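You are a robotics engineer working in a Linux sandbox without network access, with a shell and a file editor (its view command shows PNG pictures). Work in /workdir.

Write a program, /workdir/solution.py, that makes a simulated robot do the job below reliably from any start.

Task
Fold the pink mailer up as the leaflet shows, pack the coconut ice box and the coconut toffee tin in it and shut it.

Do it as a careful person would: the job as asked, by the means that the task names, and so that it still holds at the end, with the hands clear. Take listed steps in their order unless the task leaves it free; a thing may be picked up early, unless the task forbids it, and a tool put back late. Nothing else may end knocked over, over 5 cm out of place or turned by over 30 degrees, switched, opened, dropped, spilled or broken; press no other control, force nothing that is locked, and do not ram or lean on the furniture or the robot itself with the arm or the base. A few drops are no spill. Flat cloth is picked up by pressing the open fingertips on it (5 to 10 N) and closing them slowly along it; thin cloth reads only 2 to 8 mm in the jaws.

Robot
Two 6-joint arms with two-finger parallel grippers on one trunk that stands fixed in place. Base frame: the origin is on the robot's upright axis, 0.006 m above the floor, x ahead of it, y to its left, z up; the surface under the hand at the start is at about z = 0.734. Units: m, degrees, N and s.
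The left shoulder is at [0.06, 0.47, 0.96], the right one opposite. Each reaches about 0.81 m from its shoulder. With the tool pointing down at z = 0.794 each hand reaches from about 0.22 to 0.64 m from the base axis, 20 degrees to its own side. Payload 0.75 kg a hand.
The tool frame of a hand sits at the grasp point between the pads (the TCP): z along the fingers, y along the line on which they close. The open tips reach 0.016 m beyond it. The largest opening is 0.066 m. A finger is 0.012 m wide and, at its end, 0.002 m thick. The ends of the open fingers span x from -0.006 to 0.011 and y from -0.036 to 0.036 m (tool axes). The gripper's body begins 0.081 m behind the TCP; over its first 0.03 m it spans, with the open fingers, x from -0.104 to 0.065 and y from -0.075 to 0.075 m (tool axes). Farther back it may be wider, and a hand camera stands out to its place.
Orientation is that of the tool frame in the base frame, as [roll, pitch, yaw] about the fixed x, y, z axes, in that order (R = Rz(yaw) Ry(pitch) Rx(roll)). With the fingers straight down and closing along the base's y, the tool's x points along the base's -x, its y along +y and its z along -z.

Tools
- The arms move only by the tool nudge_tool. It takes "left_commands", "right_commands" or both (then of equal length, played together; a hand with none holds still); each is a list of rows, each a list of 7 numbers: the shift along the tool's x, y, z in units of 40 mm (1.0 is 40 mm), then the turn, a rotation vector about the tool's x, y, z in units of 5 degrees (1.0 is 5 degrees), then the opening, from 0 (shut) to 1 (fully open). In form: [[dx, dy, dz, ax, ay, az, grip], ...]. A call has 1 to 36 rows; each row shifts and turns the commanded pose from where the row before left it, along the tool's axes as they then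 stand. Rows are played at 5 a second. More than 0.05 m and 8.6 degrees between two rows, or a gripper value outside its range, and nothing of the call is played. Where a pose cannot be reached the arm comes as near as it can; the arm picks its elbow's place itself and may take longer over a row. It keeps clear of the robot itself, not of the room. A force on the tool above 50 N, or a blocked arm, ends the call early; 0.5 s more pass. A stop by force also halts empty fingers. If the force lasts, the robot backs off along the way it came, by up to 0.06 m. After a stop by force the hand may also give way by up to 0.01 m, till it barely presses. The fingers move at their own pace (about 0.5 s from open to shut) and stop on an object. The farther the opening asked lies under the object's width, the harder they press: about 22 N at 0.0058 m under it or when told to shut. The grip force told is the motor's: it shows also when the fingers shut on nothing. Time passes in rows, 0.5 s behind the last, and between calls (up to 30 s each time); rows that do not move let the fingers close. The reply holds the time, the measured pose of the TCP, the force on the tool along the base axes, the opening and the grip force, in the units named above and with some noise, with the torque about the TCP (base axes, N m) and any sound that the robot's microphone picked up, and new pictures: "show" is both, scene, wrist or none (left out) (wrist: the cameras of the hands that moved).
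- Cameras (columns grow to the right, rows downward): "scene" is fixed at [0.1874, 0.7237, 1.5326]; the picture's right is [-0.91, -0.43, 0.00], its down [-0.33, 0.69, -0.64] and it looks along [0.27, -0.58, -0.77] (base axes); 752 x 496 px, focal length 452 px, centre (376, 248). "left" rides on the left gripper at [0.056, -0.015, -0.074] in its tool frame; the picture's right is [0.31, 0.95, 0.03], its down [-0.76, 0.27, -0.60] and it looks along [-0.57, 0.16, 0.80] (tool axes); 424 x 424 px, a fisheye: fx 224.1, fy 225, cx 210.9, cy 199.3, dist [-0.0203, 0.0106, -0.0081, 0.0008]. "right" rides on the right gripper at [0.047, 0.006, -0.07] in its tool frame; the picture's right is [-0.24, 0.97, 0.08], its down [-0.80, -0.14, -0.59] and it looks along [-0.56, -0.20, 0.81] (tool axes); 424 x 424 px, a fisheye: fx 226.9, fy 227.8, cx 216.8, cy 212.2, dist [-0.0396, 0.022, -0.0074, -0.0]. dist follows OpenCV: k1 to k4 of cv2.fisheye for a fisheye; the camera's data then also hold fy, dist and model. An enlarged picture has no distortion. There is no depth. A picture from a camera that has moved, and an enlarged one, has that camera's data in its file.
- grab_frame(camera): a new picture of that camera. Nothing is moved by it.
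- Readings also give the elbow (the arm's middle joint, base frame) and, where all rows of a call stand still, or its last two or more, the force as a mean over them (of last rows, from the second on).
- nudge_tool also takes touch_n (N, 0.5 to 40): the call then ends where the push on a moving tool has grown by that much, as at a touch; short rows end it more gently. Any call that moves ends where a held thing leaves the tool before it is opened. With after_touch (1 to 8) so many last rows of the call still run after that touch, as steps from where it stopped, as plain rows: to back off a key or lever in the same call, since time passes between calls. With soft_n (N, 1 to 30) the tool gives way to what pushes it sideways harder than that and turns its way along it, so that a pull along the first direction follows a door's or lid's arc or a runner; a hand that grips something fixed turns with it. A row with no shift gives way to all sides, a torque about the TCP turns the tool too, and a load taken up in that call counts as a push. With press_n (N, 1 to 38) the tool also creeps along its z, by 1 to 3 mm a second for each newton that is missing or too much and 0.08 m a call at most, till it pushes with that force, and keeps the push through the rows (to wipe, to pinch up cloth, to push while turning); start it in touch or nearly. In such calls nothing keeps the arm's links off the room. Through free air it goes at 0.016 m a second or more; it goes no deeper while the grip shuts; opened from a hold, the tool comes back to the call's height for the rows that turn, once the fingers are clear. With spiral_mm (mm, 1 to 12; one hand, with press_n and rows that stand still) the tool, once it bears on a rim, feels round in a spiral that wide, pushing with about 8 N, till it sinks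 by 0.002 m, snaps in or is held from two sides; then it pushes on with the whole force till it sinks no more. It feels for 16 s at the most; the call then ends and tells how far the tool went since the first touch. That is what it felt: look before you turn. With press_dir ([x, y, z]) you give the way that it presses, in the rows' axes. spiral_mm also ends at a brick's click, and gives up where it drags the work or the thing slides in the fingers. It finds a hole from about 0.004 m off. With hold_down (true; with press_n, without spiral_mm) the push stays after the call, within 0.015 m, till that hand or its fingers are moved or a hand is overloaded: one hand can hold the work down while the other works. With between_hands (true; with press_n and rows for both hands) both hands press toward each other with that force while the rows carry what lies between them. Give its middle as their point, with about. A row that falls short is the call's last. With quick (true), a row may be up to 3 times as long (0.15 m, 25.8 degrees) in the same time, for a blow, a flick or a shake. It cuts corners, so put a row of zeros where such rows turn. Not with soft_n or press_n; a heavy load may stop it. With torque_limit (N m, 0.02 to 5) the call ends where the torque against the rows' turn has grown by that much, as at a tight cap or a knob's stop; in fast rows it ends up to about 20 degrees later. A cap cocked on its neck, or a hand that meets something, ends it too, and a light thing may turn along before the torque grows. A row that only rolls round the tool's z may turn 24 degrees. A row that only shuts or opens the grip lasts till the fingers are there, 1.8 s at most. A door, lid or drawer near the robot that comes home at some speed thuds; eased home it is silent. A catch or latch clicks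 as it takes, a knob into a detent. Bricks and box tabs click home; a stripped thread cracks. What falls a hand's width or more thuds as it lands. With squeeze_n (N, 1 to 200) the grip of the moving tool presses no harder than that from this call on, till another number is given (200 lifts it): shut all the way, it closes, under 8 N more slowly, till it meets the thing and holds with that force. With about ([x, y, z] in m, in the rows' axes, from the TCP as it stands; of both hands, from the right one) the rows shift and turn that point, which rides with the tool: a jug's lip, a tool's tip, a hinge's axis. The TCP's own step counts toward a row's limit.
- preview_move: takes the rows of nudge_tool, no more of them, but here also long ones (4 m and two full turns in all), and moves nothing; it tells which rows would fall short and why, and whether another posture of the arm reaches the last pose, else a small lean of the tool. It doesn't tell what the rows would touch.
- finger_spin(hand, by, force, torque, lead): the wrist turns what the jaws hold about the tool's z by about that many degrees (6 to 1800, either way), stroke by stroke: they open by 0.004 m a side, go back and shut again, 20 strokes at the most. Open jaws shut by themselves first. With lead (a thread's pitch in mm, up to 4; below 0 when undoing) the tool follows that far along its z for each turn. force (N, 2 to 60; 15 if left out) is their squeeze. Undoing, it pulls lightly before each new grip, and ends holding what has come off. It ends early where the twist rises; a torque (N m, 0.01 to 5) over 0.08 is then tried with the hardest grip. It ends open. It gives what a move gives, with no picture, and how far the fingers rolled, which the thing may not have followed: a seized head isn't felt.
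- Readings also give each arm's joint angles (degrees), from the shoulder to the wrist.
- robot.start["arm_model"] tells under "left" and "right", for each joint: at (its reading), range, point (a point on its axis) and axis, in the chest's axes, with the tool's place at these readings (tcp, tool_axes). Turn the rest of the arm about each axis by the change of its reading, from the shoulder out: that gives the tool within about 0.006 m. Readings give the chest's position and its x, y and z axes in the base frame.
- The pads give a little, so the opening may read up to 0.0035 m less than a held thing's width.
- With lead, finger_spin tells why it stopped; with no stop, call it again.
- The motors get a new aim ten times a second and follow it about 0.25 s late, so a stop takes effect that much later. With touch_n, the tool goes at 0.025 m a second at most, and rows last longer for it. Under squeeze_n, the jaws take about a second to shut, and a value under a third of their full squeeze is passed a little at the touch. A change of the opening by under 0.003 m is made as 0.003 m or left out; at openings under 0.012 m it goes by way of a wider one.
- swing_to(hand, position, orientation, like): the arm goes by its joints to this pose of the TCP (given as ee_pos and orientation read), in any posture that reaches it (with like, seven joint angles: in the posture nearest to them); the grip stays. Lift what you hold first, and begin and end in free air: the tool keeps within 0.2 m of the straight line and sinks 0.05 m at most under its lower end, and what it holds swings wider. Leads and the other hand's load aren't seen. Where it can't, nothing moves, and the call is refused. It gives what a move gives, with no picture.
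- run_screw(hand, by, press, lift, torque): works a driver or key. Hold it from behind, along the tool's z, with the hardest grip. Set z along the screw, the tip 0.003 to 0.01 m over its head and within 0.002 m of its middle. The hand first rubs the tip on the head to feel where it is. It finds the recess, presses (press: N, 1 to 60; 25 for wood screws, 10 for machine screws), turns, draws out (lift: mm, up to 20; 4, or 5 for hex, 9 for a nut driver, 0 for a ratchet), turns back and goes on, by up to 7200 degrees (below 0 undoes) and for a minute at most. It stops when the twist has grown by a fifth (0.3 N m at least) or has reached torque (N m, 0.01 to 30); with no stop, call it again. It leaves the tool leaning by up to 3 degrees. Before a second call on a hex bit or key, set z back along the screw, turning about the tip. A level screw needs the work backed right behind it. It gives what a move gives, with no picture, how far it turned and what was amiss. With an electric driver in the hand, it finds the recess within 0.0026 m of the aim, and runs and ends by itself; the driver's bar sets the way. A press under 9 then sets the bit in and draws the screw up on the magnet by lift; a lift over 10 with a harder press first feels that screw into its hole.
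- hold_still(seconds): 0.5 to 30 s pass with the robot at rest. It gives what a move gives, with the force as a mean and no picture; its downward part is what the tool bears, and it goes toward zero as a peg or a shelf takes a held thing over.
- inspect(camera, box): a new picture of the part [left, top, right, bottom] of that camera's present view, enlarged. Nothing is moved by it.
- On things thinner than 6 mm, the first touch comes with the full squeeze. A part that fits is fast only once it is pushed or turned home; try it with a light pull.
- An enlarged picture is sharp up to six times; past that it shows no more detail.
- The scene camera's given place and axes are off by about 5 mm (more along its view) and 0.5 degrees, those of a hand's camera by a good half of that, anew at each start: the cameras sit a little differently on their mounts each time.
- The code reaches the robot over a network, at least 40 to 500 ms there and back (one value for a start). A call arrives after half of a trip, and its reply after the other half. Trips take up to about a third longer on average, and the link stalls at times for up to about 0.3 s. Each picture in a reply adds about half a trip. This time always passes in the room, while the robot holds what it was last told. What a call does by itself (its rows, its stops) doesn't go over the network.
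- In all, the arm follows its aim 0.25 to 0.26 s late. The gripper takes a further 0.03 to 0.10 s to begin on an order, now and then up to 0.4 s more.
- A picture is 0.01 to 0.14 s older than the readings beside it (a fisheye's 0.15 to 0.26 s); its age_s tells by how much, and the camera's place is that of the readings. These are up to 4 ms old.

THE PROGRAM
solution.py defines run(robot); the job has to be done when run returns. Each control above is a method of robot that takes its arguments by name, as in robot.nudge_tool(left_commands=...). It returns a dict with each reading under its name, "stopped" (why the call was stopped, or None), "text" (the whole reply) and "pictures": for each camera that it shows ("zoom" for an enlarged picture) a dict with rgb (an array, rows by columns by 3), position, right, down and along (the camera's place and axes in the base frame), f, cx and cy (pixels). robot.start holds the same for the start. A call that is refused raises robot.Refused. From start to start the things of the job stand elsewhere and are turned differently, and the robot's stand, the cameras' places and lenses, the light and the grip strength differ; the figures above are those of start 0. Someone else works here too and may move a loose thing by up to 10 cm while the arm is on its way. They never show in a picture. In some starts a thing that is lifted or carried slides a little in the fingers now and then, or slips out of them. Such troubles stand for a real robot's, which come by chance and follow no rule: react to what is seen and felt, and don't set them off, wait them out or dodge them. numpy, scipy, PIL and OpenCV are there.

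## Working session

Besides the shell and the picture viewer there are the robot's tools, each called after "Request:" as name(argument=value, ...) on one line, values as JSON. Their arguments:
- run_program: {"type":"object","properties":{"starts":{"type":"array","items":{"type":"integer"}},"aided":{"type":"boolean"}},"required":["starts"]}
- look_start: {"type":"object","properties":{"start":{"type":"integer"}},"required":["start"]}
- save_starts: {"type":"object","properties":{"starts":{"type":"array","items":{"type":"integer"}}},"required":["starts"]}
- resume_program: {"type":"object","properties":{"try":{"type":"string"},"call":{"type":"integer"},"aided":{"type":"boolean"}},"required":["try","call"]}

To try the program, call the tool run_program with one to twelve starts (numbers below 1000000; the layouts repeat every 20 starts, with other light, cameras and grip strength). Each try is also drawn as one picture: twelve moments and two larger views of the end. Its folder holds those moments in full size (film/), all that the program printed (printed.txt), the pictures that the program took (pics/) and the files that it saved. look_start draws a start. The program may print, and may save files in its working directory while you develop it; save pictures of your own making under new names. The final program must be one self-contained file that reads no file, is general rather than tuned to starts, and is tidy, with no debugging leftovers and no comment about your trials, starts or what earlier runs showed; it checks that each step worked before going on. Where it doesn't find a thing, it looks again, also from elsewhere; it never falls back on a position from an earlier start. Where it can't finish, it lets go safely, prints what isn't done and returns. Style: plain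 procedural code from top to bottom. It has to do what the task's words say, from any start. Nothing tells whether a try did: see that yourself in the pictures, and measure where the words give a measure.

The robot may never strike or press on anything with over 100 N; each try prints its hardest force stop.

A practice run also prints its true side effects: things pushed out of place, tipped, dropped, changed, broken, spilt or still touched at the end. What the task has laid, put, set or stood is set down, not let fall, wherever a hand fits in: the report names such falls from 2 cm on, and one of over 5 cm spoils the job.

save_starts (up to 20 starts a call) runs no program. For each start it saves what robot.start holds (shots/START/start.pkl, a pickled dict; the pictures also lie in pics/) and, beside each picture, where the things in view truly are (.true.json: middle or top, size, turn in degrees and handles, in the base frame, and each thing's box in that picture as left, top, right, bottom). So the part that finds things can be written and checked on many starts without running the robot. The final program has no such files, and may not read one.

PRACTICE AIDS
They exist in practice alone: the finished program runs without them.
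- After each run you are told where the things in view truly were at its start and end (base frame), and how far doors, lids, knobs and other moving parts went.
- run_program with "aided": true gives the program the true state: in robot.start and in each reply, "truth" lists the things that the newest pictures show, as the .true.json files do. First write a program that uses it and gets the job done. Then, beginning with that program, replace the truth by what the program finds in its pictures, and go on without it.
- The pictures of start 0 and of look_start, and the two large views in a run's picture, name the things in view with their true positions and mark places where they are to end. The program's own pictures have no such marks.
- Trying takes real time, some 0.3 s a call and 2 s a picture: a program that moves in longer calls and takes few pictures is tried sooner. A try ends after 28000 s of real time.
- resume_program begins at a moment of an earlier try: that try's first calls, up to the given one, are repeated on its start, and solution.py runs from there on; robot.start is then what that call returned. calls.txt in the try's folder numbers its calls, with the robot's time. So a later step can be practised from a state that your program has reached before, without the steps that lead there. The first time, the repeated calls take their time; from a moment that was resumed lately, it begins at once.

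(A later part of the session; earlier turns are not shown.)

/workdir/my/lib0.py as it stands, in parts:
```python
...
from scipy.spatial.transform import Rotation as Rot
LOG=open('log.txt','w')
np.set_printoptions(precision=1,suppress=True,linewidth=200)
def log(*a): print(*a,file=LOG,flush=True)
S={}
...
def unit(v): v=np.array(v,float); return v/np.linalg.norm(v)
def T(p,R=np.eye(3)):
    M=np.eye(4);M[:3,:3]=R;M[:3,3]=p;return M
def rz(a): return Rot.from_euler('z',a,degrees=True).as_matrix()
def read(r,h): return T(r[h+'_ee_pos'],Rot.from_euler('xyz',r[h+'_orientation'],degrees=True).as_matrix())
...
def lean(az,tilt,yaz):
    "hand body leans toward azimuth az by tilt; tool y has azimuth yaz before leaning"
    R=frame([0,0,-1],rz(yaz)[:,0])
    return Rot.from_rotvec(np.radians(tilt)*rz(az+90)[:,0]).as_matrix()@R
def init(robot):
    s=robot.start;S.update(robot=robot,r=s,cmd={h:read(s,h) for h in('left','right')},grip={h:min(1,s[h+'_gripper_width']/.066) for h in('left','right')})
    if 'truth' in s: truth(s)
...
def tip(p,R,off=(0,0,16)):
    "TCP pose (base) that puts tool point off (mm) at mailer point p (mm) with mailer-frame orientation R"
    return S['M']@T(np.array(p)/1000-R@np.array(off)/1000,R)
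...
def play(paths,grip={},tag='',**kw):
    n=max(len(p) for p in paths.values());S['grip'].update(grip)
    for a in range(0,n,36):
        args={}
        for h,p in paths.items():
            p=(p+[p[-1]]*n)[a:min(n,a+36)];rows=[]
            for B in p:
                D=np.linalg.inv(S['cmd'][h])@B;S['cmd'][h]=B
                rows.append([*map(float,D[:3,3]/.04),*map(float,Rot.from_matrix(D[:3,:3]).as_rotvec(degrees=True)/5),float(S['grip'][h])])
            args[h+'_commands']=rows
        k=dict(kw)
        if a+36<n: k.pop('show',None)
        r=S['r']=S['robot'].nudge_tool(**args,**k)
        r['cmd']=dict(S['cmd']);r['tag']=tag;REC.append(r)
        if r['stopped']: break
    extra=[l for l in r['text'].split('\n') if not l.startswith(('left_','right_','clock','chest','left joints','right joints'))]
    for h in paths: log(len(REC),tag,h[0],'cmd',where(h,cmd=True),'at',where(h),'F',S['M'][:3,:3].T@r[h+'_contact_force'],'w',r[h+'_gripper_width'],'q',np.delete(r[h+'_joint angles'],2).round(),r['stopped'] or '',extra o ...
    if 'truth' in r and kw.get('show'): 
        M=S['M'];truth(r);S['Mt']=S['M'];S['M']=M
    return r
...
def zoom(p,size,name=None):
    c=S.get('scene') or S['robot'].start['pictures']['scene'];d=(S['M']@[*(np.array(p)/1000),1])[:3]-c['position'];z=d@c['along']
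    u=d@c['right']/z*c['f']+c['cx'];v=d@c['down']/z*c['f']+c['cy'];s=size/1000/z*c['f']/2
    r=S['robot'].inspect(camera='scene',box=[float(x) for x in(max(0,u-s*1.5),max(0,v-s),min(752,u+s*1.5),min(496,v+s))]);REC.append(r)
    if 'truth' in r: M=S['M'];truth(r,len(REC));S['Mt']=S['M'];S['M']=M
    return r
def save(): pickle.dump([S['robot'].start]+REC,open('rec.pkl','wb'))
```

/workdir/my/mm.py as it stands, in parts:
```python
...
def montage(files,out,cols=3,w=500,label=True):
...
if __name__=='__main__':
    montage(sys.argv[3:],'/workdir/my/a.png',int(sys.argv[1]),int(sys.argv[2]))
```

```bash
cd /workdir && cat > my/kin.py <<'E'
def arm_of(start,h):
    m=start['arm_model'][h];k=[0,1,3,4,5,6];c=np.array([0,0,.96])
    u,_,vt=np.linalg.svd(np.array(m['tool_axes']).T)
    return dict(at=np.radians(m['at'])[k],lim=np.radians(m['range'])[k],point=np.array(m['point'])[k]+c,axis=np.array([unit(m['axis'][i]) for i in k]),tool=T(np.array(m['tcp'])+c,u@vt))
def rodr(a,t):
    K=np.array([[0,-a[2],a[1]],[a[2],0,-a[0]],[-a[1],a[0],0]])
    return np.eye(3)+np.sin(t)*K+(1-np.cos(t))*K@K
def fk(arm,q):
    R=np.eye(3);t=np.zeros(3);P=np.zeros((6,3));A=np.zeros((6,3))
    for i in range(6):
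        P[i]=R@arm['point'][i]+t;A[i]=R@arm['axis'][i]
        R=R@rodr(arm['axis'][i],q[i]-arm['at'][i]);t=P[i]-R@arm['point'][i]
    X=T(t,R)@arm['tool']
    return X,np.vstack([np.cross(A,X[:3,3]-P).T,A.T]),P
def twist(A,B): return np.r_[B[:3,3]-A[:3,3],Rot.from_matrix(B[:3,:3]@A[:3,:3].T).as_rotvec()]
def ik(arm,B,q):
    q=q.copy()
    for i in range(40):
        X,J,_=fk(arm,q);e=twist(X,B)
        if np.abs(e).max()<2e-5: break
        d=np.linalg.solve(J.T@J+1e-5*np.eye(6),J.T@e)
        q=np.clip(q+d*min(1,.4/np.abs(d).max()),*arm['lim'].T)
    return q,np.abs(e).max()<1e-3
def joints(r,h): return np.radians(np.delete(r[h+'_joint angles'],2))
E
cat > my/id.py <<'E'
import glob
exec(open('my/lib0.py').read().replace("open('log.txt','w')","None"));exec(open('my/kin.py').read())
np.set_printoptions(precision=2)
rec=pickle.load(open(glob.glob('runs/004*/rec.pkl')[0],'rb'))
print(rec[17]['stopped']);print(rec[38]['stopped']);print(rec[3]['text'][:700])
for h in('right','left'):
    arm=arm_of(rec[0],h);E=[];Tq=[]
    for i,r in enumerate(rec[1:38],1):
        if 'cmd' not in r or (h=='right' and i>16) or (h=='left' and i<20): continue
        q=joints(r,h);qm,_=ik(arm,read(r,h),q);qc,ok=ik(arm,r['cmd'][h],q)
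        X,J,_=fk(arm,q);tau=-J.T@np.r_[r[h+'_contact_force'],r[h+'_wrist_torque']]
        print(i,np.abs(np.degrees(qm-q)).max().round(2),np.degrees(qc-qm),tau);E.append(qc-qm);Tq.append(tau)
    E=np.array(E);Tq=np.array(Tq)
    print([np.polyfit(E[:,j],Tq[:,j],1) for j in range(6)])
E
python3 my/id.py
```

```text
stopped in row 10 (right hand): the force on the tool changed by as much as was asked; the commanded pose now lies on the row's line, as far along as the tool got
stopped in row 4 (left hand): the force on the tool passed its limit at 59 N (the readings are from after the stop); the commanded pose is now the measured one
clock: 8.2
left_ee_pos: [0.3039, 0.3011, 0.8452]
left_orientation: [179.7, -0.7, -175.3]
left_contact_force: [4.2, -2.7, -1.6]
left_mean force: [4.18, -2.9, -1.62]
left_wrist_torque: [0.11, 0.08, 0.02]
left_gripper_width: 0.0
left_gripper_force: 25.5
left_joint angles: [34.5, 4.8, 0.0, 129.5, 0.4, 46.5, 39.0]
left_elbow: [0.129, 0.4219, 1.2541]
right_ee_pos: [0.3263, 0.0118, 0.7669]
right_orientation: [151.0, 5.2, -176.3]
right_contact_force: [-2.1, -3.7, 2.2]
right_mean force: [-2.33, -3.74, 2.66]
right_wrist_torque: [-0.11, 0.14, 0.08]
right_gripper_width: 0.0
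right_gripper_force: 25.4
right_joint angles: [56.2, 41.4, 0.0, 91.7, 34.4, 24.4, 22.4]
right_elbow: [0.1949, -0.2682, 1.1461]
righ
1 0.1 [ 0.08  0.71 -0.39  1.84 -0.61 -1.55] [-0.58 -0.01 -1.38  0.04 -0.92 -0.01]
2 0.11 [ 0.07  0.6  -0.47  1.68 -0.2  -1.38] [-0.39  0.65 -0.99  0.06 -0.78  0.02]
3 0.11 [ 0.07  0.6  -0.47  1.68 -0.2  -1.38] [-0.11  0.22 -1.11  0.1  -0.73  0.01]
4 0.09 [ 0.07  0.58 -0.49  1.41 -0.15 -1.04] [-0.52  0.81 -0.62 -0.01 -0.65 -0.  ]
5 0.08 [ 0.07  0.56 -0.47  1.42 -0.15 -1.05] [ 0.06  1.09 -0.51  0.07 -0.55  0.02]
6 0.14 [ 0.11  0.88 -0.36  1.66 -0.35 -1.31] [-0.23  1.02 -0.91  0.07 -0.78  0.02]
7 0.14 [ 0.09  0.88 -0.38  1.71 -0.28 -1.44] [-0.32  1.47 -0.64  0.05 -0.73  0.03]
8 0.1 [ 0.12  1.37 -0.33  1.87 -0.53 -1.65] [-0.75  2.59 -0.79 -0.09 -1.14 -0.04]
9 0.1 [ 0.12  1.37 -0.33  1.87 -0.53 -1.65] [ 0.07  2.84 -0.79  0.11 -1.    0.05]
10 0.24 [ 0.08  1.77 -0.11  1.91 -0.53 -1.81] [-0.05  5.76 -0.02 -0.1  -1.21 -0.02]
11 0.06 [ 0.1   1.76 -0.15  1.57 -0.48 -1.48] [ 0.04  5.91  0.19 -0.08 -1.11  0.01]
12 0.12 [ 0.1   2.75 -0.09  1.96 -0.64 -2.06] [-0.53  9.44  1.32 -0.29 -1.31 -0.01]
13 0.26 [ 0.13  2.75 -0.14  1.6  -0.59 -1.68] [-0.38  9.25  1.24 -0.31 -1.33 -0.05]
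14 0.1 [ 0.11  3.74 -0.17  1.38 -0.51 -1.51] [ 0.13 11.49  1.71 -0.36 -1.38 -0.07]
15 0.21 [ 0.1   3.75 -0.23  1.07 -0.39 -1.29] [ 0.05 12.17  2.1  -0.36 -1.35 -0.03]
16 0.06 [ 0.04 -2.18  0.77  1.51 -0.01 -1.05] [ 0.34 -1.44  0.38 -0.01  0.6  -0.04]
[array([-221.36,    0.15]), array([161.55,   0.1 ]), array([89.75,  0.32]), array([13.84, -0.46]), array([114.74,  -0.13]), array([0.93, 0.02])]
20 0.05 [ 0.2  -0.96  0.84 -0.31 -0.47  0.71] [-0.05  0.13  0.44 -0.02  0.11  0.01]
21 0.08 [ 0.1  -0.04  1.12 -0.55 -0.97  0.86] [-0.2   0.45  0.5  -0.08  0.05 -0.02]
22 0.11 [ 0.06  1.5   0.91 -0.6  -2.58  0.9 ] [ 0.33  6.97 -2.39  0.09 -3.19 -0.04]
23 0.07 [ 1.64  1.08 -0.34  0.26 -1.51  0.81] [ 3.31  3.29 -3.72  0.98 -2.75 -0.08]
25 0.09 [ 1.51  1.1  -0.3   0.2  -1.43  0.84] [ 2.97  3.74 -3.68  0.95 -2.98 -0.06]
27 0.1 [ 1.72  1.02 -0.22  0.18 -1.58  1.07] [ 3.76  4.07 -4.94  1.16 -3.72 -0.07]
29 0.17 [ 1.64 -0.89  0.24  0.46 -0.7   0.74] [ 3.06 -0.87 -1.45  1.   -0.48 -0.03]
31 0.1 [ 1.19 -2.34  0.25  0.21 -0.81  1.14] [ 1.75 -0.68 -1.71  0.7  -0.7   0.02]
33 0.08 [ 0.44 -2.06  0.15 -0.28 -0.35  0.99] [ 0.27 -1.44 -0.51  0.12  0.2   0.02]
35 0.08 [-0.22 -1.97  1.08 -0.34 -0.91  0.49] [-0.01 -0.32  1.53 -0.01  0.87  0.  ]
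36 0.09 [-0.49  0.17  1.34  2.96 -0.06 -2.87] [ 0.18  0.97  1.04 -0.19  0.09  0.02]
37 0.06 [ 0.02  1.9   0.04  2.51 -0.79 -1.85] [ 0.87  6.25 -5.59  1.24 -2.39 -0.08]
[array([99.06,  0.23]), array([100.67,   2.1 ]), array([186.09,  -3.09]), array([5.75, 0.45]), array([105.3 ,   0.62]), array([-0.16, -0.03])]
```

```bash
cd /workdir && cat > my/e2.py <<'E'
def jpath(arm,q0,q1,step=.04,turn=7.5,n=None):
    n=n or 1
    while True:
        P=[fk(arm,q0+(q1-q0)*i/n)[0] for i in range(n+1)]
        e=np.array([twist(a,b) for a,b in zip(P,P[1:])])
        k=max(np.linalg.norm(e[:,:3],axis=1).max()/step,np.degrees(np.linalg.norm(e[:,3:],axis=1).max())/turn,np.degrees(np.abs(q1-q0).max())/n/12)
        if k<=1: return P[1:]
        n=int(np.ceil(n*k))
def run(robot):
    init(robot)
    rng=np.random.default_rng(1)
    A={h:arm_of(robot.start,h) for h in('left','right')}
    play({h:[S['cmd'][h]]*3 for h in A},tag='zero')
    Q={h:ik(A[h],S['cmd'][h],joints(robot.start,h))[0] for h in A}
    home=np.radians([10,-15,115,0,78,10])
    play({h:jpath(A[h],Q[h],home) for h in A},tag='home');Q={h:home for h in A}
    zoom([80,0,0],480)
    for h,sg in(('left',1),('right',-1)):
        n=0
        while n<45:
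            R=lean(rng.uniform(-180,180),rng.uniform(0,50),90+rng.uniform(-110,110))
            B=tip([rng.uniform(-60,70),rng.uniform(-100,100)+sg*30,rng.uniform(50,150)],R)
            q,ok=ik(A[h],B,np.radians([50,30,90,0,50,50]))
            if not ok or abs(q[4])<.25 or abs(q[3])>1.9 or np.abs(q-Q[h]).max()>1.5 or q[2]<.6 or q[1]>1.1 or abs(q[5])>2.8: continue
            qa=q+np.radians([2,3.5,3,4,3,4])*rng.choice([-1,1],6)
            P=jpath(A[h],Q[h],qa)
            if min(p[2,3] for p in P)<S['M'][2,3]+.055: continue
            play({h:P},tag='a');play({h:jpath(A[h],qa,q,n=6)},tag='b',show='wrist');Q[h]=q;n+=1
        play({h:jpath(A[h],Q[h],home)},tag='home');Q[h]=home
    r=robot.swing_to(hand='left',position=[.35,.1,.9],orientation=[180,0,180]);log(r['text'])
    r=robot.nudge_tool(left_commands=[[0,0,0,0,0,0,1]]*3);log(r['text'])
    save()
E
cat my/lib0.py my/kin.py my/e2.py > solution.py
```

```text
(no output)
```

Request:
run_program(starts=[18,19], aided=true)

```text
start 18: the program ran to its end; ended at 414 s after 187 calls; force stops 0; side effects: none; picture: runs/005_start18/film.png
truly, at the start (base frame, m): pink mailer middle [0.323, 0.063, 0.733], turned -85.0 degrees; coconut ice box middle [0.456, -0.249, 0.745], turned -77.0 degrees; pink mailer inside top [0.327, 0.063, 0.734], turned -85.0 degrees; coconut toffee tin middle [0.392, -0.268, 0.745], turned -129.0 degrees; black sweets tray middle [0.434, -0.258, 0.737], turned -94.0 degrees; pink mailer back wall middle [0.411, 0.071, 0.733], turned to -0.0 degrees (shut 90.0, open 0.0); pink mailer left outer wall middle [0.312, 0.177, 0.733], turned to -0.0 degrees (shut 90.0, open 0.0); pink mailer left back ear middle [0.399, 0.175, 0.733], turned to 0.0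 degrees (shut 90.0, open 0.0); pink mailer front wall middle [0.236, 0.054, 0.733], turned to 0.0 degrees (shut 90.0, open 0.0); pink mailer left wall top middle [0.309, 0.212, 0.733], turned to 0.0 degrees (shut 90.0, open 0.0); pink mailer left front ear middle [0.227, 0.159, 0.733], turned to -0.0 degrees (shut 90.0, open 0.0); pink mailer left inner wall middle [0.306, 0.246, 0.733], turned to 0.0 degrees (shut 90.0, open 0.0); pink mailer right inner wall middle [0.34, -0.121, 0.733], turned to 0.0 degrees (shut 90.0, open 0.0); pink mailer right outer wall middle [0.334, -0.052, 0.733], turned to -0.0 degrees (shut 90.0, open 0.0); pink mailer right back ear middle [0.419, -0.034, 0.733], turned to 0.0 degrees (shut 90.0, open 0.0); pink mailer lid middle [0.497, 0.079, 0.733], turned to -0.0 degrees (shut 90.0, open 0.0)
truly, at the end (base frame, m): pink mailer middle [0.323, 0.063, 0.733], turned -85.0 degrees; coconut ice box middle [0.456, -0.249, 0.745], turned -77.0 degrees; pink mailer inside top [0.327, 0.063, 0.734], turned -85.0 degrees; coconut toffee tin middle [0.392, -0.268, 0.745], turned -129.0 degrees; pink mailer back wall middle [0.411, 0.071, 0.733], turned to -0.0 degrees (shut 90.0, open 0.0); pink mailer left outer wall middle [0.312, 0.177, 0.733], turned to -0.0 degrees (shut 90.0, open 0.0); pink mailer left back ear middle [0.399, 0.175, 0.733], turned to 0.0 degrees (shut 90.0, open 0.0); pink mailer left wall top middle [0.309, 0.212, 0.733], turned to 0.0 degrees (shut 90.0, open 0.0); pink mailer front wall middle [0.236, 0.054, 0.733], turned to 0.0 degrees (shut 90.0, open 0.0); pink mailer left front ear middle [0.227, 0.159, 0.733], turned to -0.0 degrees (shut 90.0, open 0.0); pink mailer left inner wall middle [0.306, 0.246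, 0.733], turned to 0.0 degrees (shut 90.0, open 0.0); pink mailer lid middle [0.497, 0.079, 0.733], turned to -0.0 degrees (shut 90.0, open 0.0); pink mailer left lid wing middle [0.488, 0.174, 0.733], turned to 0.0 degrees (shut 90.0, open 0.0); pink mailer right back ear middle [0.419, -0.034, 0.733], turned to 0.0 degrees (shut 90.0, open 0.0); pink mailer right outer wall middle [0.334, -0.052, 0.733], turned to -0.0 degrees (shut 90.0, open 0.0); pink mailer right front ear middle [0.247, -0.05, 0.733], turned to -0.0 degrees (shut 90.0, open 0.0)
truly, parts that move: pink mailer back wall turns from 90 (shut) to 0 (open) degrees: -0 at the start, -0 to -0 on the way, -0 at the end; pink mailer left outer wall turns from 90 (shut) to 0 (open) degrees: -0 at the start, -0 to -0 on the way, -0 at the end; pink mailer left back ear turns from 90 (shut) to 0 (open) degrees: 0 at the start, 0 to 0 on the way, 0 at the end; pink mailer front wall turns from 90 (shut) to 0 (open) degrees: 0 at the start, 0 to 0 on the way, 0 at the end; pink mailer left wall top turns from 90 (shut) to 0 (open) degrees: 0 at the start, 0 to 0 on the way, 0 at the end; pink mailer left front ear turns from 90 (shut) to 0 (open) degrees: -0 at the start, -0 to -0 on the way, -0 at the end; pink mailer left inner wall turns from 90 (shut) to 0 (open) degrees: 0 at the start, 0 to 0 on the way, 0 at the end; pink mailer right inner wall turns from 90 (shut) to 0 (open) degrees: 0 at the start, 0 to 0 on the way, 0 at the end

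start 19: the program ran to its end; ended at 393 s after 187 calls; force stops 0; side effects: none; picture: runs/005_start19/film.png
truly, at the start (base frame, m): pink mailer middle [0.317, -0.016, 0.749], turned -84.0 degrees; coconut ice box middle [0.492, -0.355, 0.762], turned -174.0 degrees; pink mailer inside top [0.321, -0.015, 0.751], turned -84.0 degrees; coconut toffee tin middle [0.428, -0.289, 0.762], turned -21.0 degrees; pink mailer back wall middle [0.405, -0.007, 0.749], turned to -0.0 degrees (shut 90.0, open 0.0); pink mailer left back ear middle [0.392, 0.098, 0.749], turned to 0.0 degrees (shut 90.0, open 0.0); pink mailer left outer wall middle [0.305, 0.099, 0.749], turned to -0.0 degrees (shut 90.0, open 0.0); pink mailer front wall middle [0.23, -0.025, 0.749], turned to 0.0 degrees (shut 90.0, open 0.0); pink mailer right back ear middle [0.414, -0.111, 0.749], turned to 0.0 degrees (shut 90.0, open 0.0); pink mailer left wall top middle [0.301, 0.133, 0.749], turned to 0.0 degrees (shut 90.0, open 0.0); pink mailer lid middle [0.49, 0.002, 0.749], turned to -0.0 degrees (shut 90.0, open 0.0); pink mailer right outer wall middle [0.329, -0.13, 0.749], turned to -0.0 degrees (shut 90.0, open 0.0); pink mailer left front ear middle [0.22, 0.08, 0.749], turned to -0.0 degrees (shut 90.0, open 0.0); pink mailer left lid wing middle [0.481, 0.097, 0.749], turned to 0.0 degrees (shut 90.0, open 0.0); pink mailer left inner wall middle [0.298, 0.168, 0.749], turned to 0.0 degrees (shut 90.0, open 0.0); pink mailer right wall top middle [0.332, -0.165, 0.749], turned to 0.0 degrees (shut 90.0, open 0.0)
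truly, at the end (base frame, m): pink mailer middle [0.317, -0.016, 0.749], turned -84.0 degrees; coconut ice box middle [0.492, -0.355, 0.762], turned -174.0 degrees; pink mailer inside top [0.321, -0.015, 0.751], turned -84.0 degrees; coconut toffee tin middle [0.428, -0.289, 0.762], turned -21.0 degrees; pink mailer left back ear middle [0.392, 0.098, 0.749], turned to 0.0 degrees (shut 90.0, open 0.0); pink mailer left outer wall middle [0.305, 0.099, 0.749], turned to -0.0 degrees (shut 90.0, open 0.0); pink mailer left wall top middle [0.301, 0.133, 0.749], turned to 0.0 degrees (shut 90.0, open 0.0); pink mailer left inner wall middle [0.298, 0.168, 0.749], turned to 0.0 degrees (shut 90.0, open 0.0); pink mailer back wall middle [0.405, -0.007, 0.749], turned to -0.0 degrees (shut 90.0, open 0.0); pink mailer left front ear middle [0.22, 0.08, 0.749], turned to -0.0 degrees (shut 90.0, open 0.0); pink mailer left lid wing middle [0.481, 0.097, 0.749], turned to 0.0 degrees (shut 90.0, open 0.0); pink mailer lid middle [0.49, 0.002, 0.749], turned to -0.0 degrees (shut 90.0, open 0.0); pink mailer front wall middle [0.23, -0.025, 0.749], turned to 0.0 degrees (shut 90.0, open 0.0); pink mailer right back ear middle [0.414, -0.111, 0.749], turned to 0.0 degrees (shut 90.0, open 0.0); pink mailer right outer wall middle [0.329, -0.13, 0.749], turned to -0.0 degrees (shut 90.0, open 0.0); pink mailer tuck flap middle [0.573, 0.011, 0.749], turned to -0.0 degrees (shut 90.0, open 0.0)
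truly, parts that move: pink mailer back wall turns from 90 (shut) to 0 (open) degrees: -0 at the start, -0 to -0 on the way, -0 at the end; pink mailer left back ear turns from 90 (shut) to 0 (open) degrees: 0 at the start, 0 to 0 on the way, 0 at the end; pink mailer left outer wall turns from 90 (shut) to 0 (open) degrees: -0 at the start, -0 to -0 on the way, -0 at the end; pink mailer front wall turns from 90 (shut) to 0 (open) degrees: 0 at the start, 0 to 0 on the way, 0 at the end; pink mailer right back ear turns from 90 (shut) to 0 (open) degrees: 0 at the start, 0 to 0 on the way, 0 at the end; pink mailer left wall top turns from 90 (shut) to 0 (open) degrees: 0 at the start, 0 to 0 on the way, 0 at the end; pink mailer lid turns from 90 (shut) to 0 (open) degrees: -0 at the start, -0 to -0 on the way, -0 at the end; pink mailer right outer wall turns from 90 (shut) to 0 (open) degrees: -0 at the start, -0 to -0 on the way, -0 at the end
```

```bash
cd /workdir; ls runs; head -4 runs/005*18/log.txt | cut -c1-200; grep -E "left_(ee|ori)" runs/005*18/log.txt; grep -c stopped runs/00[56]*/log.txt
```

```text
002_start6
003_start18
004_start18
005_start18
005_start19
   T  [0.323, 0.063, 0.733] 5.0 0 {}
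1 zero l cmd [ 19.9  34.8 255.8] at [ 19.9  35.  255.8] F [ 2.1 -2.8  2.2] w 0.0661 q [53. 22. 71.  0. 88. 53.]  
1 zero r cmd [  46.3 -326.2  254. ] at [  46.8 -325.9  254. ] F [2.8 1.5 0.3] w 0.0661 q [32.  9. 90.  0. 82. 32.]  
2 home l cmd [ 46.8 355.2 266.4] at [ 44.8 353.5 260.1] F [ 4.  -2.5  1.5] w 0.0661 q [ 10. -14. 116.   1.  78.  10.]  
left_ee_pos: [0.3477, 0.1051, 0.8952]
left_orientation: [179.1, -0.8, 179.9]
left_ee_pos: [0.348, 0.1048, 0.8948]
left_orientation: [179.1, -0.8, 179.9]
runs/005_start18/log.txt:0
runs/005_start19/log.txt:0
```

```bash
cd /workdir && cat > my/id.py <<'E'
import glob
exec(open('my/lib0.py').read().replace("open('log.txt','w')","None"));exec(open('my/kin.py').read())
from scipy.optimize import least_squares
np.set_printoptions(precision=2)
for f in sorted(glob.glob('runs/005*/rec.pkl')):
  rec=pickle.load(open(f,'rb'))
  for h in('left','right'):
    arm=arm_of(rec[0],h);D=[]
    for i,r in enumerate(rec):
        if r.get('tag')=='b' and h in r['pictures']:
            q=joints(r,h);qm,_=ik(arm,read(r,h),q);qc,ok=ik(arm,r['cmd'][h],q)
            qa=ik(arm,rec[i-1]['cmd'][h],q)[0];qma=joints(rec[i-1],h)
            X,J,P=fk(arm,q)
            g=[(np.cross(X[:3,3]*.3+P[4]*.7-P[j],[0,0,-1])@J[3:,j]) for j in range(6)]
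            D.append((qc-qm,np.sign(qc-qa),np.linalg.inv(J),X[:3,3]-rec[0][h+'_ee_pos'],g,q-qma))
    E,Sg,Ji,dp,G,mv=[np.array(x) for x in zip(*D)]
    def res(x):
        tw=np.hstack([x[:3]/1000+np.cross(np.radians(x[3:6]),dp),np.tile(np.radians(x[3:6]),(len(E),1))])
        return np.degrees(E+np.einsum('nij,nj->ni',Ji,tw))-Sg*(x[6:12]+x[18:24]*(G-G.mean(0)))-G*x[12:18]
    o=least_squares(lambda x:np.r_[res(x).ravel(),x[12:]*.01],np.zeros(24),loss='soft_l1',f_scale=.2)
    print(f,h,rec[0][h+'_orientation']);print(' D0',o.x[:6],'\n fric',o.x[6:12],'\n grav',o.x[12:18],'\n fric*g',o.x[18:],'\n res',res(o.x).std(0), 'Gmean',G.mean(0))
E
python3 my/id.py
```

```text
runs/005_start18/rec.pkl left [179.5, -0.5, 179.9]
 D0 [ 0.88 -0.33 10.79 -1.18 -0.84  0.12] 
 fric [0.17 1.19 0.36 0.19 0.27 0.19] 
 grav [-0.   -3.11 -1.65 -8.2  -7.28  0.01] 
 fric*g [ 0.    0.91 -2.85  0.14 -2.72  0.14] 
 res [0.11 0.16 0.28 0.14 0.22 0.23] Gmean [ 0.    0.46  0.25  0.   -0.01  0.  ]
runs/005_start18/rec.pkl right [-179.6, -0.6, -179.9]
 D0 [ 1.03  1.24  7.66  0.74 -1.1  -0.04] 
 fric [0.12 1.3  0.47 0.2  0.31 0.23] 
 grav [ 0.   -2.99 -2.   -8.71 -5.73  0.07] 
 fric*g [-0.    2.27 -1.52  0.68  2.56 -0.11] 
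 res [0.09 0.16 0.27 0.19 0.21 0.23] Gmean [ 0.    0.52  0.28 -0.    0.    0.  ]
runs/005_start19/rec.pkl left [179.2, -0.4, 179.9]
 D0 [-0.57 -0.1  14.69 -1.25 -0.93  0.09] 
 fric [0.2  1.13 0.34 0.24 0.37 0.23] 
 grav [ 0.   -3.17 -0.92 -8.49 -2.33  0.03] 
 fric*g [-0.    0.92 -1.95 -0.25 -1.25  0.06] 
 res [0.12 0.21 0.31 0.19 0.2  0.23] Gmean [ 0.    0.5   0.28 -0.   -0.   -0.  ]
runs/005_start19/rec.pkl right [-179.9, -0.5, 180.0]
 D0 [-0.09  0.48  5.03  0.09 -0.89  0.01] 
 fric [0.15 1.24 0.47 0.21 0.27 0.18] 
 grav [-0.   -3.09 -1.02 -6.55 -0.62 -0.33] 
 fric*g [-0.    2.31 -1.13  1.08 -0.    0.23] 
 res [0.1  0.19 0.32 0.15 0.23 0.2 ] Gmean [ 0.    0.48  0.27  0.   -0.   -0.  ]
```

```bash
cd /workdir && cat > my/model.py <<'E'
THICK=3.0
def both_sides(p): return p+[(u,-v) for u,v in p[::-1]]
PANELS={'base':(None,(0,0),(1,0),[(-56.5,83.3),(56.5,83.3),(56.5,-83.3),(-56.5,-83.3)]),
 'front':('base',(-56.5,0),(0,1),both_sides([(-109.5,2),(-112.5,7.5),(-120,11),(-120,80),(-56.5,80)])),
 'back':('base',(56.5,0),(0,-1),both_sides([(56.5,80),(119.7,80)])),
 'lid':('back',(119.7,0),(0,-1),both_sides([(119.7,72.5),(229.7,72.5)])),
 'tuck':('lid',(229.7,0),(0,-1),both_sides([(229.7,67.5),(268,67.5),(277,64.5),(283.5,58),(286.5,49)]))}
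for side,s in(('left',1),('right',-1)):
    ear=[(59.5,80),(59.5,129),(64,132.5),(102,132.5),(116,107),(118,80)]
    for name,parent,v,poly in [('front ear','front',80,[(-u,v) for u,v in ear[::-1]]),('back ear','back',80,ear),
        ('outer','base',83.3,[(-56.5,83.3),(-57.8,90),(-57.8,146.5),(57.8,146.5),(57.8,90),(56.5,83.3)]),
        ('top',side+' outer',146.5,[(-54,146.5),(-54,153.3),(54,153.3),(54,146.5)]),
        ('inner',side+' top',153.3,[(-53.5,153.3),(-51.5,214.3),(-40.5,214.3),(-37.5,217.7),(-22,217.7),(-19,214.3),(19,214.3),(22,217.7),(37.5,217.7),(40.5,214.3),(51.5,214.3),(53.5,153.3)]),
        ('wing','lid',72.5,[(121.5,72.5),(127,88),(137,102),(151,115),(168.5,126.5),(203.5,126.5),(222.5,72.5)])]:
        PANELS[side+' '+name]=(parent,(0,s*v),(s,0),[(u,s*w) for u,w in poly][::s])
def panel_poses(ang):
    out={None:np.eye(4)}
    for n,(parent,p,a,_) in PANELS.items():
        R=rodr([*a,0],np.radians(ang.get(n,0)));c=np.array([*p,THICK/2])
        out[n]=out[parent]@T(c-R@c,R)
    del out[None]
    return out
def rim_points(step=5):
    out=[]
    for n,(_,_,_,poly) in PANELS.items():
        P=np.array(poly,float)
        for a,b in zip(P,np.roll(P,-1,0)):
            L=np.linalg.norm(b-a);d=(b-a)/L;nrm=np.array([-d[1],d[0]]);k=int(L//step)
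            for i in range(k):
                p=a+d*L*(i+.5)/k
                if all(cv2.pointPolygonTest(np.float32(o[3]),tuple(p+4*nrm),False)<0 for o in PANELS.values()): out.append((n,p,d,nrm))
    return out
RIM=rim_points()
def cam_pose(pic):
    u,_,vt=np.linalg.svd(np.column_stack([pic['right'],pic['down'],pic['along']]))
    return T(pic['position'],u@vt)
def project(pic,X):
    "X in camera axes"
    if 'dist' not in pic: return X[...,:2]/np.maximum(X[...,2:],1e-6)*pic['f']+[pic['cx'],pic['cy']]
    r=np.linalg.norm(X[...,:2],axis=-1,keepdims=True)+1e-12;t=np.arctan2(r,X[...,2:]);k=pic['dist'];u=np.minimum(t,1.3)**2
    return X[...,:2]/r*t*(1+u*(k[0]+u*(k[1]+u*(k[2]+u*k[3]))))*[pic['f'],pic['fy']]+[pic['cx'],pic['cy']]
def apply(M,X): return np.asarray(X)@M[:3,:3].T+M[:3,3]
def pinkness(rgb,blur=.8):
    f=cv2.GaussianBlur(rgb.astype(np.float32),(0,0),blur)+8
    return np.log(f[...,0]**.6*f[...,2]/f[...,1]**1.6),f.max(2)-8
def sample(im,uv): return cv2.remap(im,np.float32(uv[...,0]),np.float32(uv[...,1]),cv2.INTER_LINEAR,borderValue=0)
def small(x): return T(x[:3],Rot.from_rotvec(x[3:6]).as_matrix())
def fit_flat(pic,C,reach=(30,20,12,8,5,4)):
    "C: mailer (mm) -> camera (mm)"
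    pk,br=pinkness(pic['rgb']);P=np.array([[*r[1],THICK] for r in RIM]);Dn=np.array([[*r[2],0] for r in RIM]);N=np.array([[*r[3],0] for r in RIM])
    dark=.4*np.percentile(br,75)
    for w in reach:
        uv=project(pic,apply(C,P));t=project(pic,apply(C,P+Dn))-uv;n=np.c_[t[:,1],-t[:,0]];n/=np.linalg.norm(n,axis=1,keepdims=True)
        s=np.arange(-w-3,w+3.01,.5);g=uv[:,None]+s[None,:,None]*n[:,None]
        a=sample(pk,g);b=sample(br,g)
        ker=np.r_[-6:7]*np.exp(-np.r_[-6:7]**2/12.);ker/=ker[7:].sum()
        d=-cv2.filter2D(a,-1,ker[None])[:,6:-6];okb=cv2.erode(b,np.ones((1,13)))[:,6:-6]>dark
        k=np.argmax(d*okb,1);i=np.arange(len(k));kk=np.clip(k,1,d.shape[1]-2)
        good=(d[i,k]>.08)&okb[i,k]&(k==kk)&(d[i,kk]>=d[i,kk-1])&(d[i,kk]>=d[i,kk+1])
        off=s[6:-6][k]+.25*(d[i,kk-1]-d[i,kk+1])/np.minimum(d[i,kk-1]+d[i,kk+1]-2*d[i,kk],-1e-6)
        tgt=(uv+off[:,None]*n)[good];X=apply(C,P[good])
        o=least_squares(lambda x:((project(pic,apply(small(x),X))-tgt)*n[good]).sum(1),np.zeros(6),loss='cauchy',f_scale=max(w/6,.5),x_scale=[1,1,1,.005,.005,.005],max_nfev=15)
        C=small(o.x)@C
    return C,o,good,tgt
E
cat > my/env.py <<'E'
import glob,sys
from scipy.optimize import least_squares
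exec(open('/workdir/my/lib0.py').read().replace("open('log.txt','w')","None"));exec(open('/workdir/my/kin.py').read());exec(open('/workdir/my/model.py').read())
sys.path.insert(0,'/workdir/my');from mm import montage
np.set_printoptions(precision=2)
def mm(M): M=M.copy();M[:3,3]*=1000;return M
E
cat > my/pnp.py <<'E'
exec(open('my/env.py').read())
out={};ims=[]
for f,yaw in zip(sorted(glob.glob('runs/005*/rec.pkl')),(5.4,6.0)):
  rec=pickle.load(open(f,'rb'));m=rec[0]['truth'][0];M=mm(T([*m['centre'][:2],m['centre'][2]-.0015],rz(yaw)))
  for h in('left','right'):
    L=[]
    for i,r in enumerate(rec):
        if r.get('tag')=='b' and h in r['pictures']:
            pic=r['pictures'][h];W=mm(cam_pose(pic))
            C,o,good,tgt=fit_flat(pic,np.linalg.inv(W)@M)
            X=mm(read(r,h));HC=np.linalg.inv(X)@W;Xt=M@np.linalg.inv(C)@np.linalg.inv(HC);e=twist(X,Xt)
            inl=(np.abs(o.fun)<1).sum()
            if len(L)<8: print(h,i,inl,good.sum(),np.median(np.abs(o.fun)).round(2),e[:3],np.degrees(e[3:]),np.degrees(joints(r,h)).round())
            L.append(dict(X=X,Xt=Xt,HC=HC,q=joints(r,h),dq=joints(r,h)-joints(rec[i-1],h),inl=inl,n=good.sum(),J=o.jac,C=C,M=M,res=o.fun,good=good))
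            if len(L)<3:
                im=cv2.resize(pic['rgb'][:,:,::-1],None,fx=1,fy=1)
                for p in project(pic,apply(C,[[*x[1],3] for x in RIM])): cv2.circle(im,tuple(np.int32(p+.5)),1,(0,255,0),-1)
                ims.append(im)
    out[f,h]=(arm_of(rec[0],h),L)
pickle.dump(out,open('my/pnp.pkl','wb'));montage(ims,'my/a.png',4,400)
E
time python3 my/pnp.py
```

```text
left 5 225 229 0.18 [ 3.91  5.11 -1.73] [ 0.2   0.17 -0.61] [ 60.   7. 127.  -2.  25.  77.]
left 7 242 244 0.19 [ 3.32  3.83 -2.37] [-1.56  1.52 -1.72] [59. 34. 75.  5. 74. 42.]
left 9 197 200 0.2 [ 4.5  10.48 -9.1 ] [ 2.14  1.37 -0.83] [ 75.  27.  95. -44.  52. 115.]
left 11 235 235 0.19 [ 6.17  6.34 -1.71] [-0.06 -0.51 -0.04] [ 56.  12. 126.  40.  15. 117.]
left 13 159 159 0.14 [ 0.06  3.99 -1.01] [-2.14  1.22 -1.14] [ 48.  26.  90.  15.  65. 122.]
left 15 237 241 0.17 [-0.58  5.76 -5.7 ] [-0.69  1.78 -1.76] [ 63.  32.  81.   2.  59. 133.]
left 17 123 127 0.17 [ 0.19  6.23 -2.28] [-0.89  1.78 -0.4 ] [ 47.  24. 102.   0.  53.  84.]
left 19 180 182 0.16 [ 1.66  3.59 -2.07] [-0.93  1.31 -1.6 ] [53. 31. 83. -6. 59. 57.]
right 96 228 234 0.17 [-1.9   3.37  4.7 ] [-0.73 -1.18  0.12] [59. 62. 34.  4. 88. 49.]
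right 98 133 134 0.18 [-3.36  2.97  7.01] [-0.24 -1.56  0.9 ] [ 67.  37.  75. -41.  60.   7.]
right 100 223 227 0.17 [-1.48  2.76  6.71] [-0.42 -1.42  0.18] [ 68.  52.  53. -14.  87.  24.]
right 102 115 115 0.12 [-5.42  1.2   3.59] [ 0.01 -0.88  0.4 ] [ 58.  37.  80.  32.  47. -41.]
right 104 214 216 0.18 [-3.01  3.23  1.5 ] [-1.14 -0.75  0.35] [53. 44. 68. 12. 79. 28.]
right 106 193 196 0.16 [-1.92  1.16  2.68] [-0.66 -0.82  0.41] [60. 46. 67. 15. 65.  1.]
right 108 226 230 0.13 [-6.2   2.    3.34] [-0.55 -0.77  1.22] [ 44.  26.  96.  46.  36. -41.]
right 110 254 254 0.13 [-2.66  1.82  7.57] [-0.17 -1.07  0.71] [ 63.  39.  66.  -2.  74. -24.]
left 5 245 248 0.19 [  0.93 -10.65  -2.38] [ 0.2  -2.16 -2.37] [ 67.  15. 110.  -7.  34.  88.]
left 7 238 241 0.19 [ 4.8  -2.5  -6.46] [ 0.52 -3.35  0.1 ] [64. 50. 42.  5. 91. 49.]
left 9 174 187 0.19 [ 4.16 -7.93  0.35] [-0.48 -2.89 -1.92] [ 78.  40.  68. -39.  64. 108.]
left 11 239 245 0.18 [-4.04 -7.51 -5.08] [ 0.3  -1.72 -1.76] [ 64.  19. 110.  14.  21. 151.]
left 13 176 180 0.15 [-1.27 -0.83 -9.08] [ 1.36 -2.82 -0.52] [ 55.  36.  70.  14.  73. 132.]
left 15 232 241 0.18 [-1.26 -2.9  -8.91] [ 0.73 -2.73 -0.93] [ 67.  48.  51.   0.  74. 139.]
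left 17 136 144 0.21 [ 1.82 -0.85 -7.71] [ 1.5  -2.26 -1.61] [54. 32. 85.  0. 63. 92.]
left 19 153 165 0.16 [ 2.27 -5.48 -4.26] [ 0.61 -2.75 -0.91] [59. 42. 59. -6. 72. 63.]
right 96 222 235 0.16 [-2.7   2.5  -3.78] [-0.7  -1.67  1.44] [ 58.  32.  89.  -8.  64. -23.]
right 98 105 109 0.15 [-2.59  4.81  2.11] [-0.59 -2.69  1.5 ] [ 57.  37.  77.  16.  62. -21.]
right 100 165 171 0.17 [-9.87  5.24  1.16] [ 0.25 -0.25  1.96] [ 71.  21. 106. -59.  31.  31.]
right 102 203 211 0.15 [-1.52  5.31 -0.35] [-0.64 -2.16  1.68] [52. 25. 90. -3. 60. -8.]
right 104 204 212 0.2 [-10.34  13.21   5.89] [ 1.34 -1.21  2.21] [ 72.  17. 105. -34.  37.  35.]
right 106 179 190 0.15 [-0.86  6.6   4.5 ] [ 0.62 -2.14  0.74] [ 64.  57.  38. -10.  92.  -8.]
right 108 211 218 0.16 [-3.41 -1.22 -6.81] [-2.16 -1.26  1.01] [ 43.  19. 117.  73.  41.   3.]
right 110 226 237 0.22 [ 1.84  1.81 -5.18] [-1.45 -2.64  0.71] [ 41.  37.  72.  20.  93. -52.]
real	0m7.849s
user	0m7.570s
sys	0m0.353s
```

View /workdir/my/a.png

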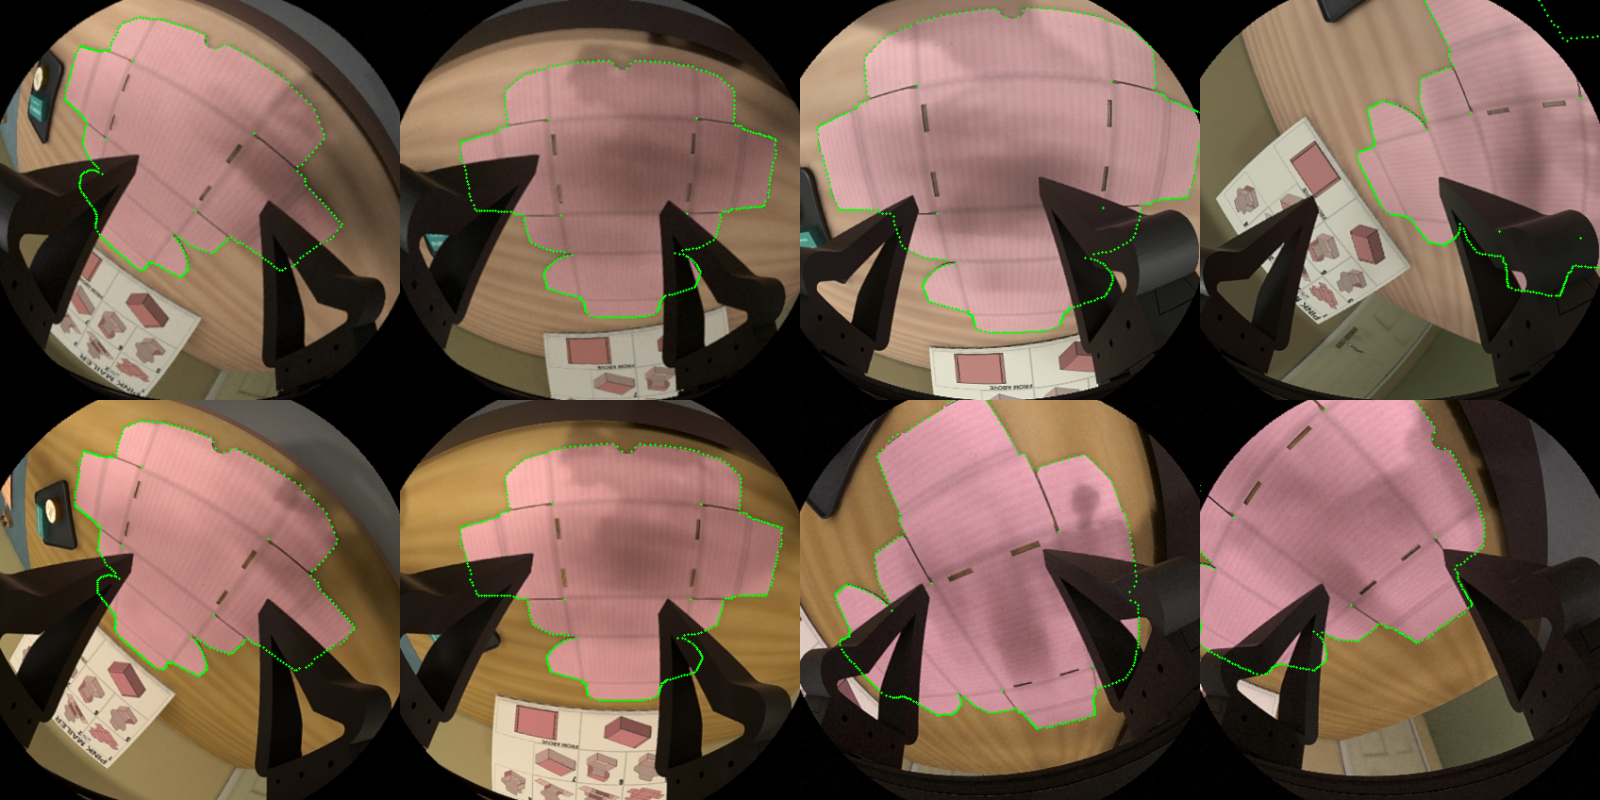

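```bash
cd /workdir && cat > my/cal.py <<'E'
exec(open('my/env.py').read())
out=pickle.load(open('my/pnp.pkl','rb'))
def skew(a): return np.array([[0,-a[2],a[1]],[a[2],0,-a[0]],[-a[1],a[0],0]])
def feats(arm,d,use):
    q=d['q'];X,J,P=fk(arm,q);J=J.copy();J[:3]*=1000*np.pi/180   # per degree -> mm, deg
    R=X[:3,:3]
    g=np.array([(np.cross(X[:3,3]*.5+P[4]*.5-P[j],[0,0,-1])@J[3:,j]) for j in range(6)])
    F={'off':J,'mount':np.kron(np.eye(2),R),'grav':(J*g*5)[:,1:5],'back':J*np.sign(d['dq']),'gain':J*(q-[1,.6,1.5,0,1,.7]),'sin':np.hstack([J*np.sin(q),J*np.cos(q)]),'sin2':np.hstack([J*np.sin(2*q),J*np.cos(2*q)]),
       'gsign':(J*np.tanh(g/.01))[:,3:5],'base':np.block([[np.eye(3),-skew(X[:3,3]-[.32,0,.74])*1000*np.pi/180],[np.zeros((3,3)),np.eye(3)]]),}
    F['mailer']=F['base'][:,[0,1,2,5]]
    return np.hstack([F[u] for u in use])
if __name__=='__main__':
 for use in ['off mount mailer','off mount base','off mount mailer grav','off mount mailer back','off mount mailer gain','off mount mailer gsign','off mount mailer sin','off mount mailer grav gsign','off mount mailer grav gsign back','off mount mailer grav gsign gain','off mount mailer grav gsign sin','off mount mailer grav gsign back sin sin2']:
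  print(use)
  for k,(arm,L) in out.items():
    L=[d for d in L if d['inl']>130]
    A=np.array([feats(arm,d,use.split()) for d in L]);e=np.array([twist(d['X'],d['Xt'])*[1,1,1,57.3,57.3,57.3] for d in L])
    w=np.array([1,1,1,3,3,3]);Aw=(A*w[:,None]).reshape(-1,A.shape[2]);x=np.linalg.solve(Aw.T@Aw+.05*np.eye(A.shape[2]),Aw.T@(e*w).ravel())
    r=e-A@x
    print('  ',len(L),np.linalg.norm(r[:,:3].std(0)).round(2),np.linalg.norm(r[:,3:].std(0)).round(2),end='')
    if use=='off mount mailer grav gsign back': print(x)
  print()
E
python3 my/cal.py
```

```text
off mount mailer
   41 2.11 0.42   41 2.21 0.38   37 3.02 0.55   40 3.72 0.65
off mount base
   41 1.8 0.39   41 2.2 0.38   37 3.02 0.54   40 3.7 0.64
off mount mailer grav
   41 2.04 0.41   41 2.14 0.37   37 3.01 0.54   40 3.69 0.63
off mount mailer back
   41 1.21 0.27   41 1.04 0.19   37 1.14 0.26   40 1.33 0.31
off mount mailer gain
   41 2.08 0.41   41 2.19 0.38   37 3.01 0.54   40 3.68 0.62
off mount mailer gsign
   41 2.1 0.4   41 2.21 0.38   37 3.02 0.54   40 3.71 0.64
off mount mailer sin
   41 2.0 0.41   41 2.18 0.37   37 2.92 0.52   40 3.65 0.62
off mount mailer grav gsign
   41 2.03 0.4   41 2.14 0.37   37 3.01 0.54   40 3.69 0.63
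off mount mailer grav gsign back
   41 1.11 0.26[-1.15 -0.05 -0.06  2.49 -0.35 -1.84 -1.15  0.74  0.92 -0.33 -0.18  1.84 -0.57  1.33 -0.15 -0.18  0.03  0.44 -1.7  -0.14  0.13 -0.09 -0.09 -0.16 -0.1  -0.14 -0.13 -0.15]
   41 1.03 0.2[ 0.57  0.2  -0.43 -1.29  0.29  0.2   1.89  1.32 -3.75  0.14 -0.15  0.2   0.72  1.45  0.96 -0.11  0.03 -0.01  0.37  0.06 -0.03  0.   -0.09 -0.15 -0.13 -0.17 -0.11 -0.16]
   37 1.09 0.26[ 1.26  0.81 -0.96 -3.27 -0.58  0.36 -2.1   1.06  6.73  0.09  0.12 -0.36  0.81 -1.81  1.81  0.29 -0.16  0.64  0.34 -0.09 -0.03 -0.06 -0.11 -0.21 -0.21 -0.23 -0.2  -0.2 ]
   40 1.31 0.31[ 1.01  0.56 -0.29 -2.01 -1.77  0.19 -0.43  1.38 -1.03  0.04  0.29  0.19 -0.65 -0.88  1.39 -0.33 -0.12  0.37  0.15 -1.13  0.    0.12 -0.17 -0.28 -0.25 -0.26 -0.28 -0.24]

off mount mailer grav gsign gain
   41 2.02 0.39   41 2.12 0.37   37 2.98 0.53   40 3.68 0.62
off mount mailer grav gsign sin
   41 1.92 0.38   41 2.11 0.36   37 2.92 0.51   40 3.64 0.61
off mount mailer grav gsign back sin sin2
   41 1.05 0.24   41 1.0 0.19   37 0.98 0.25   40 1.28 0.3
```

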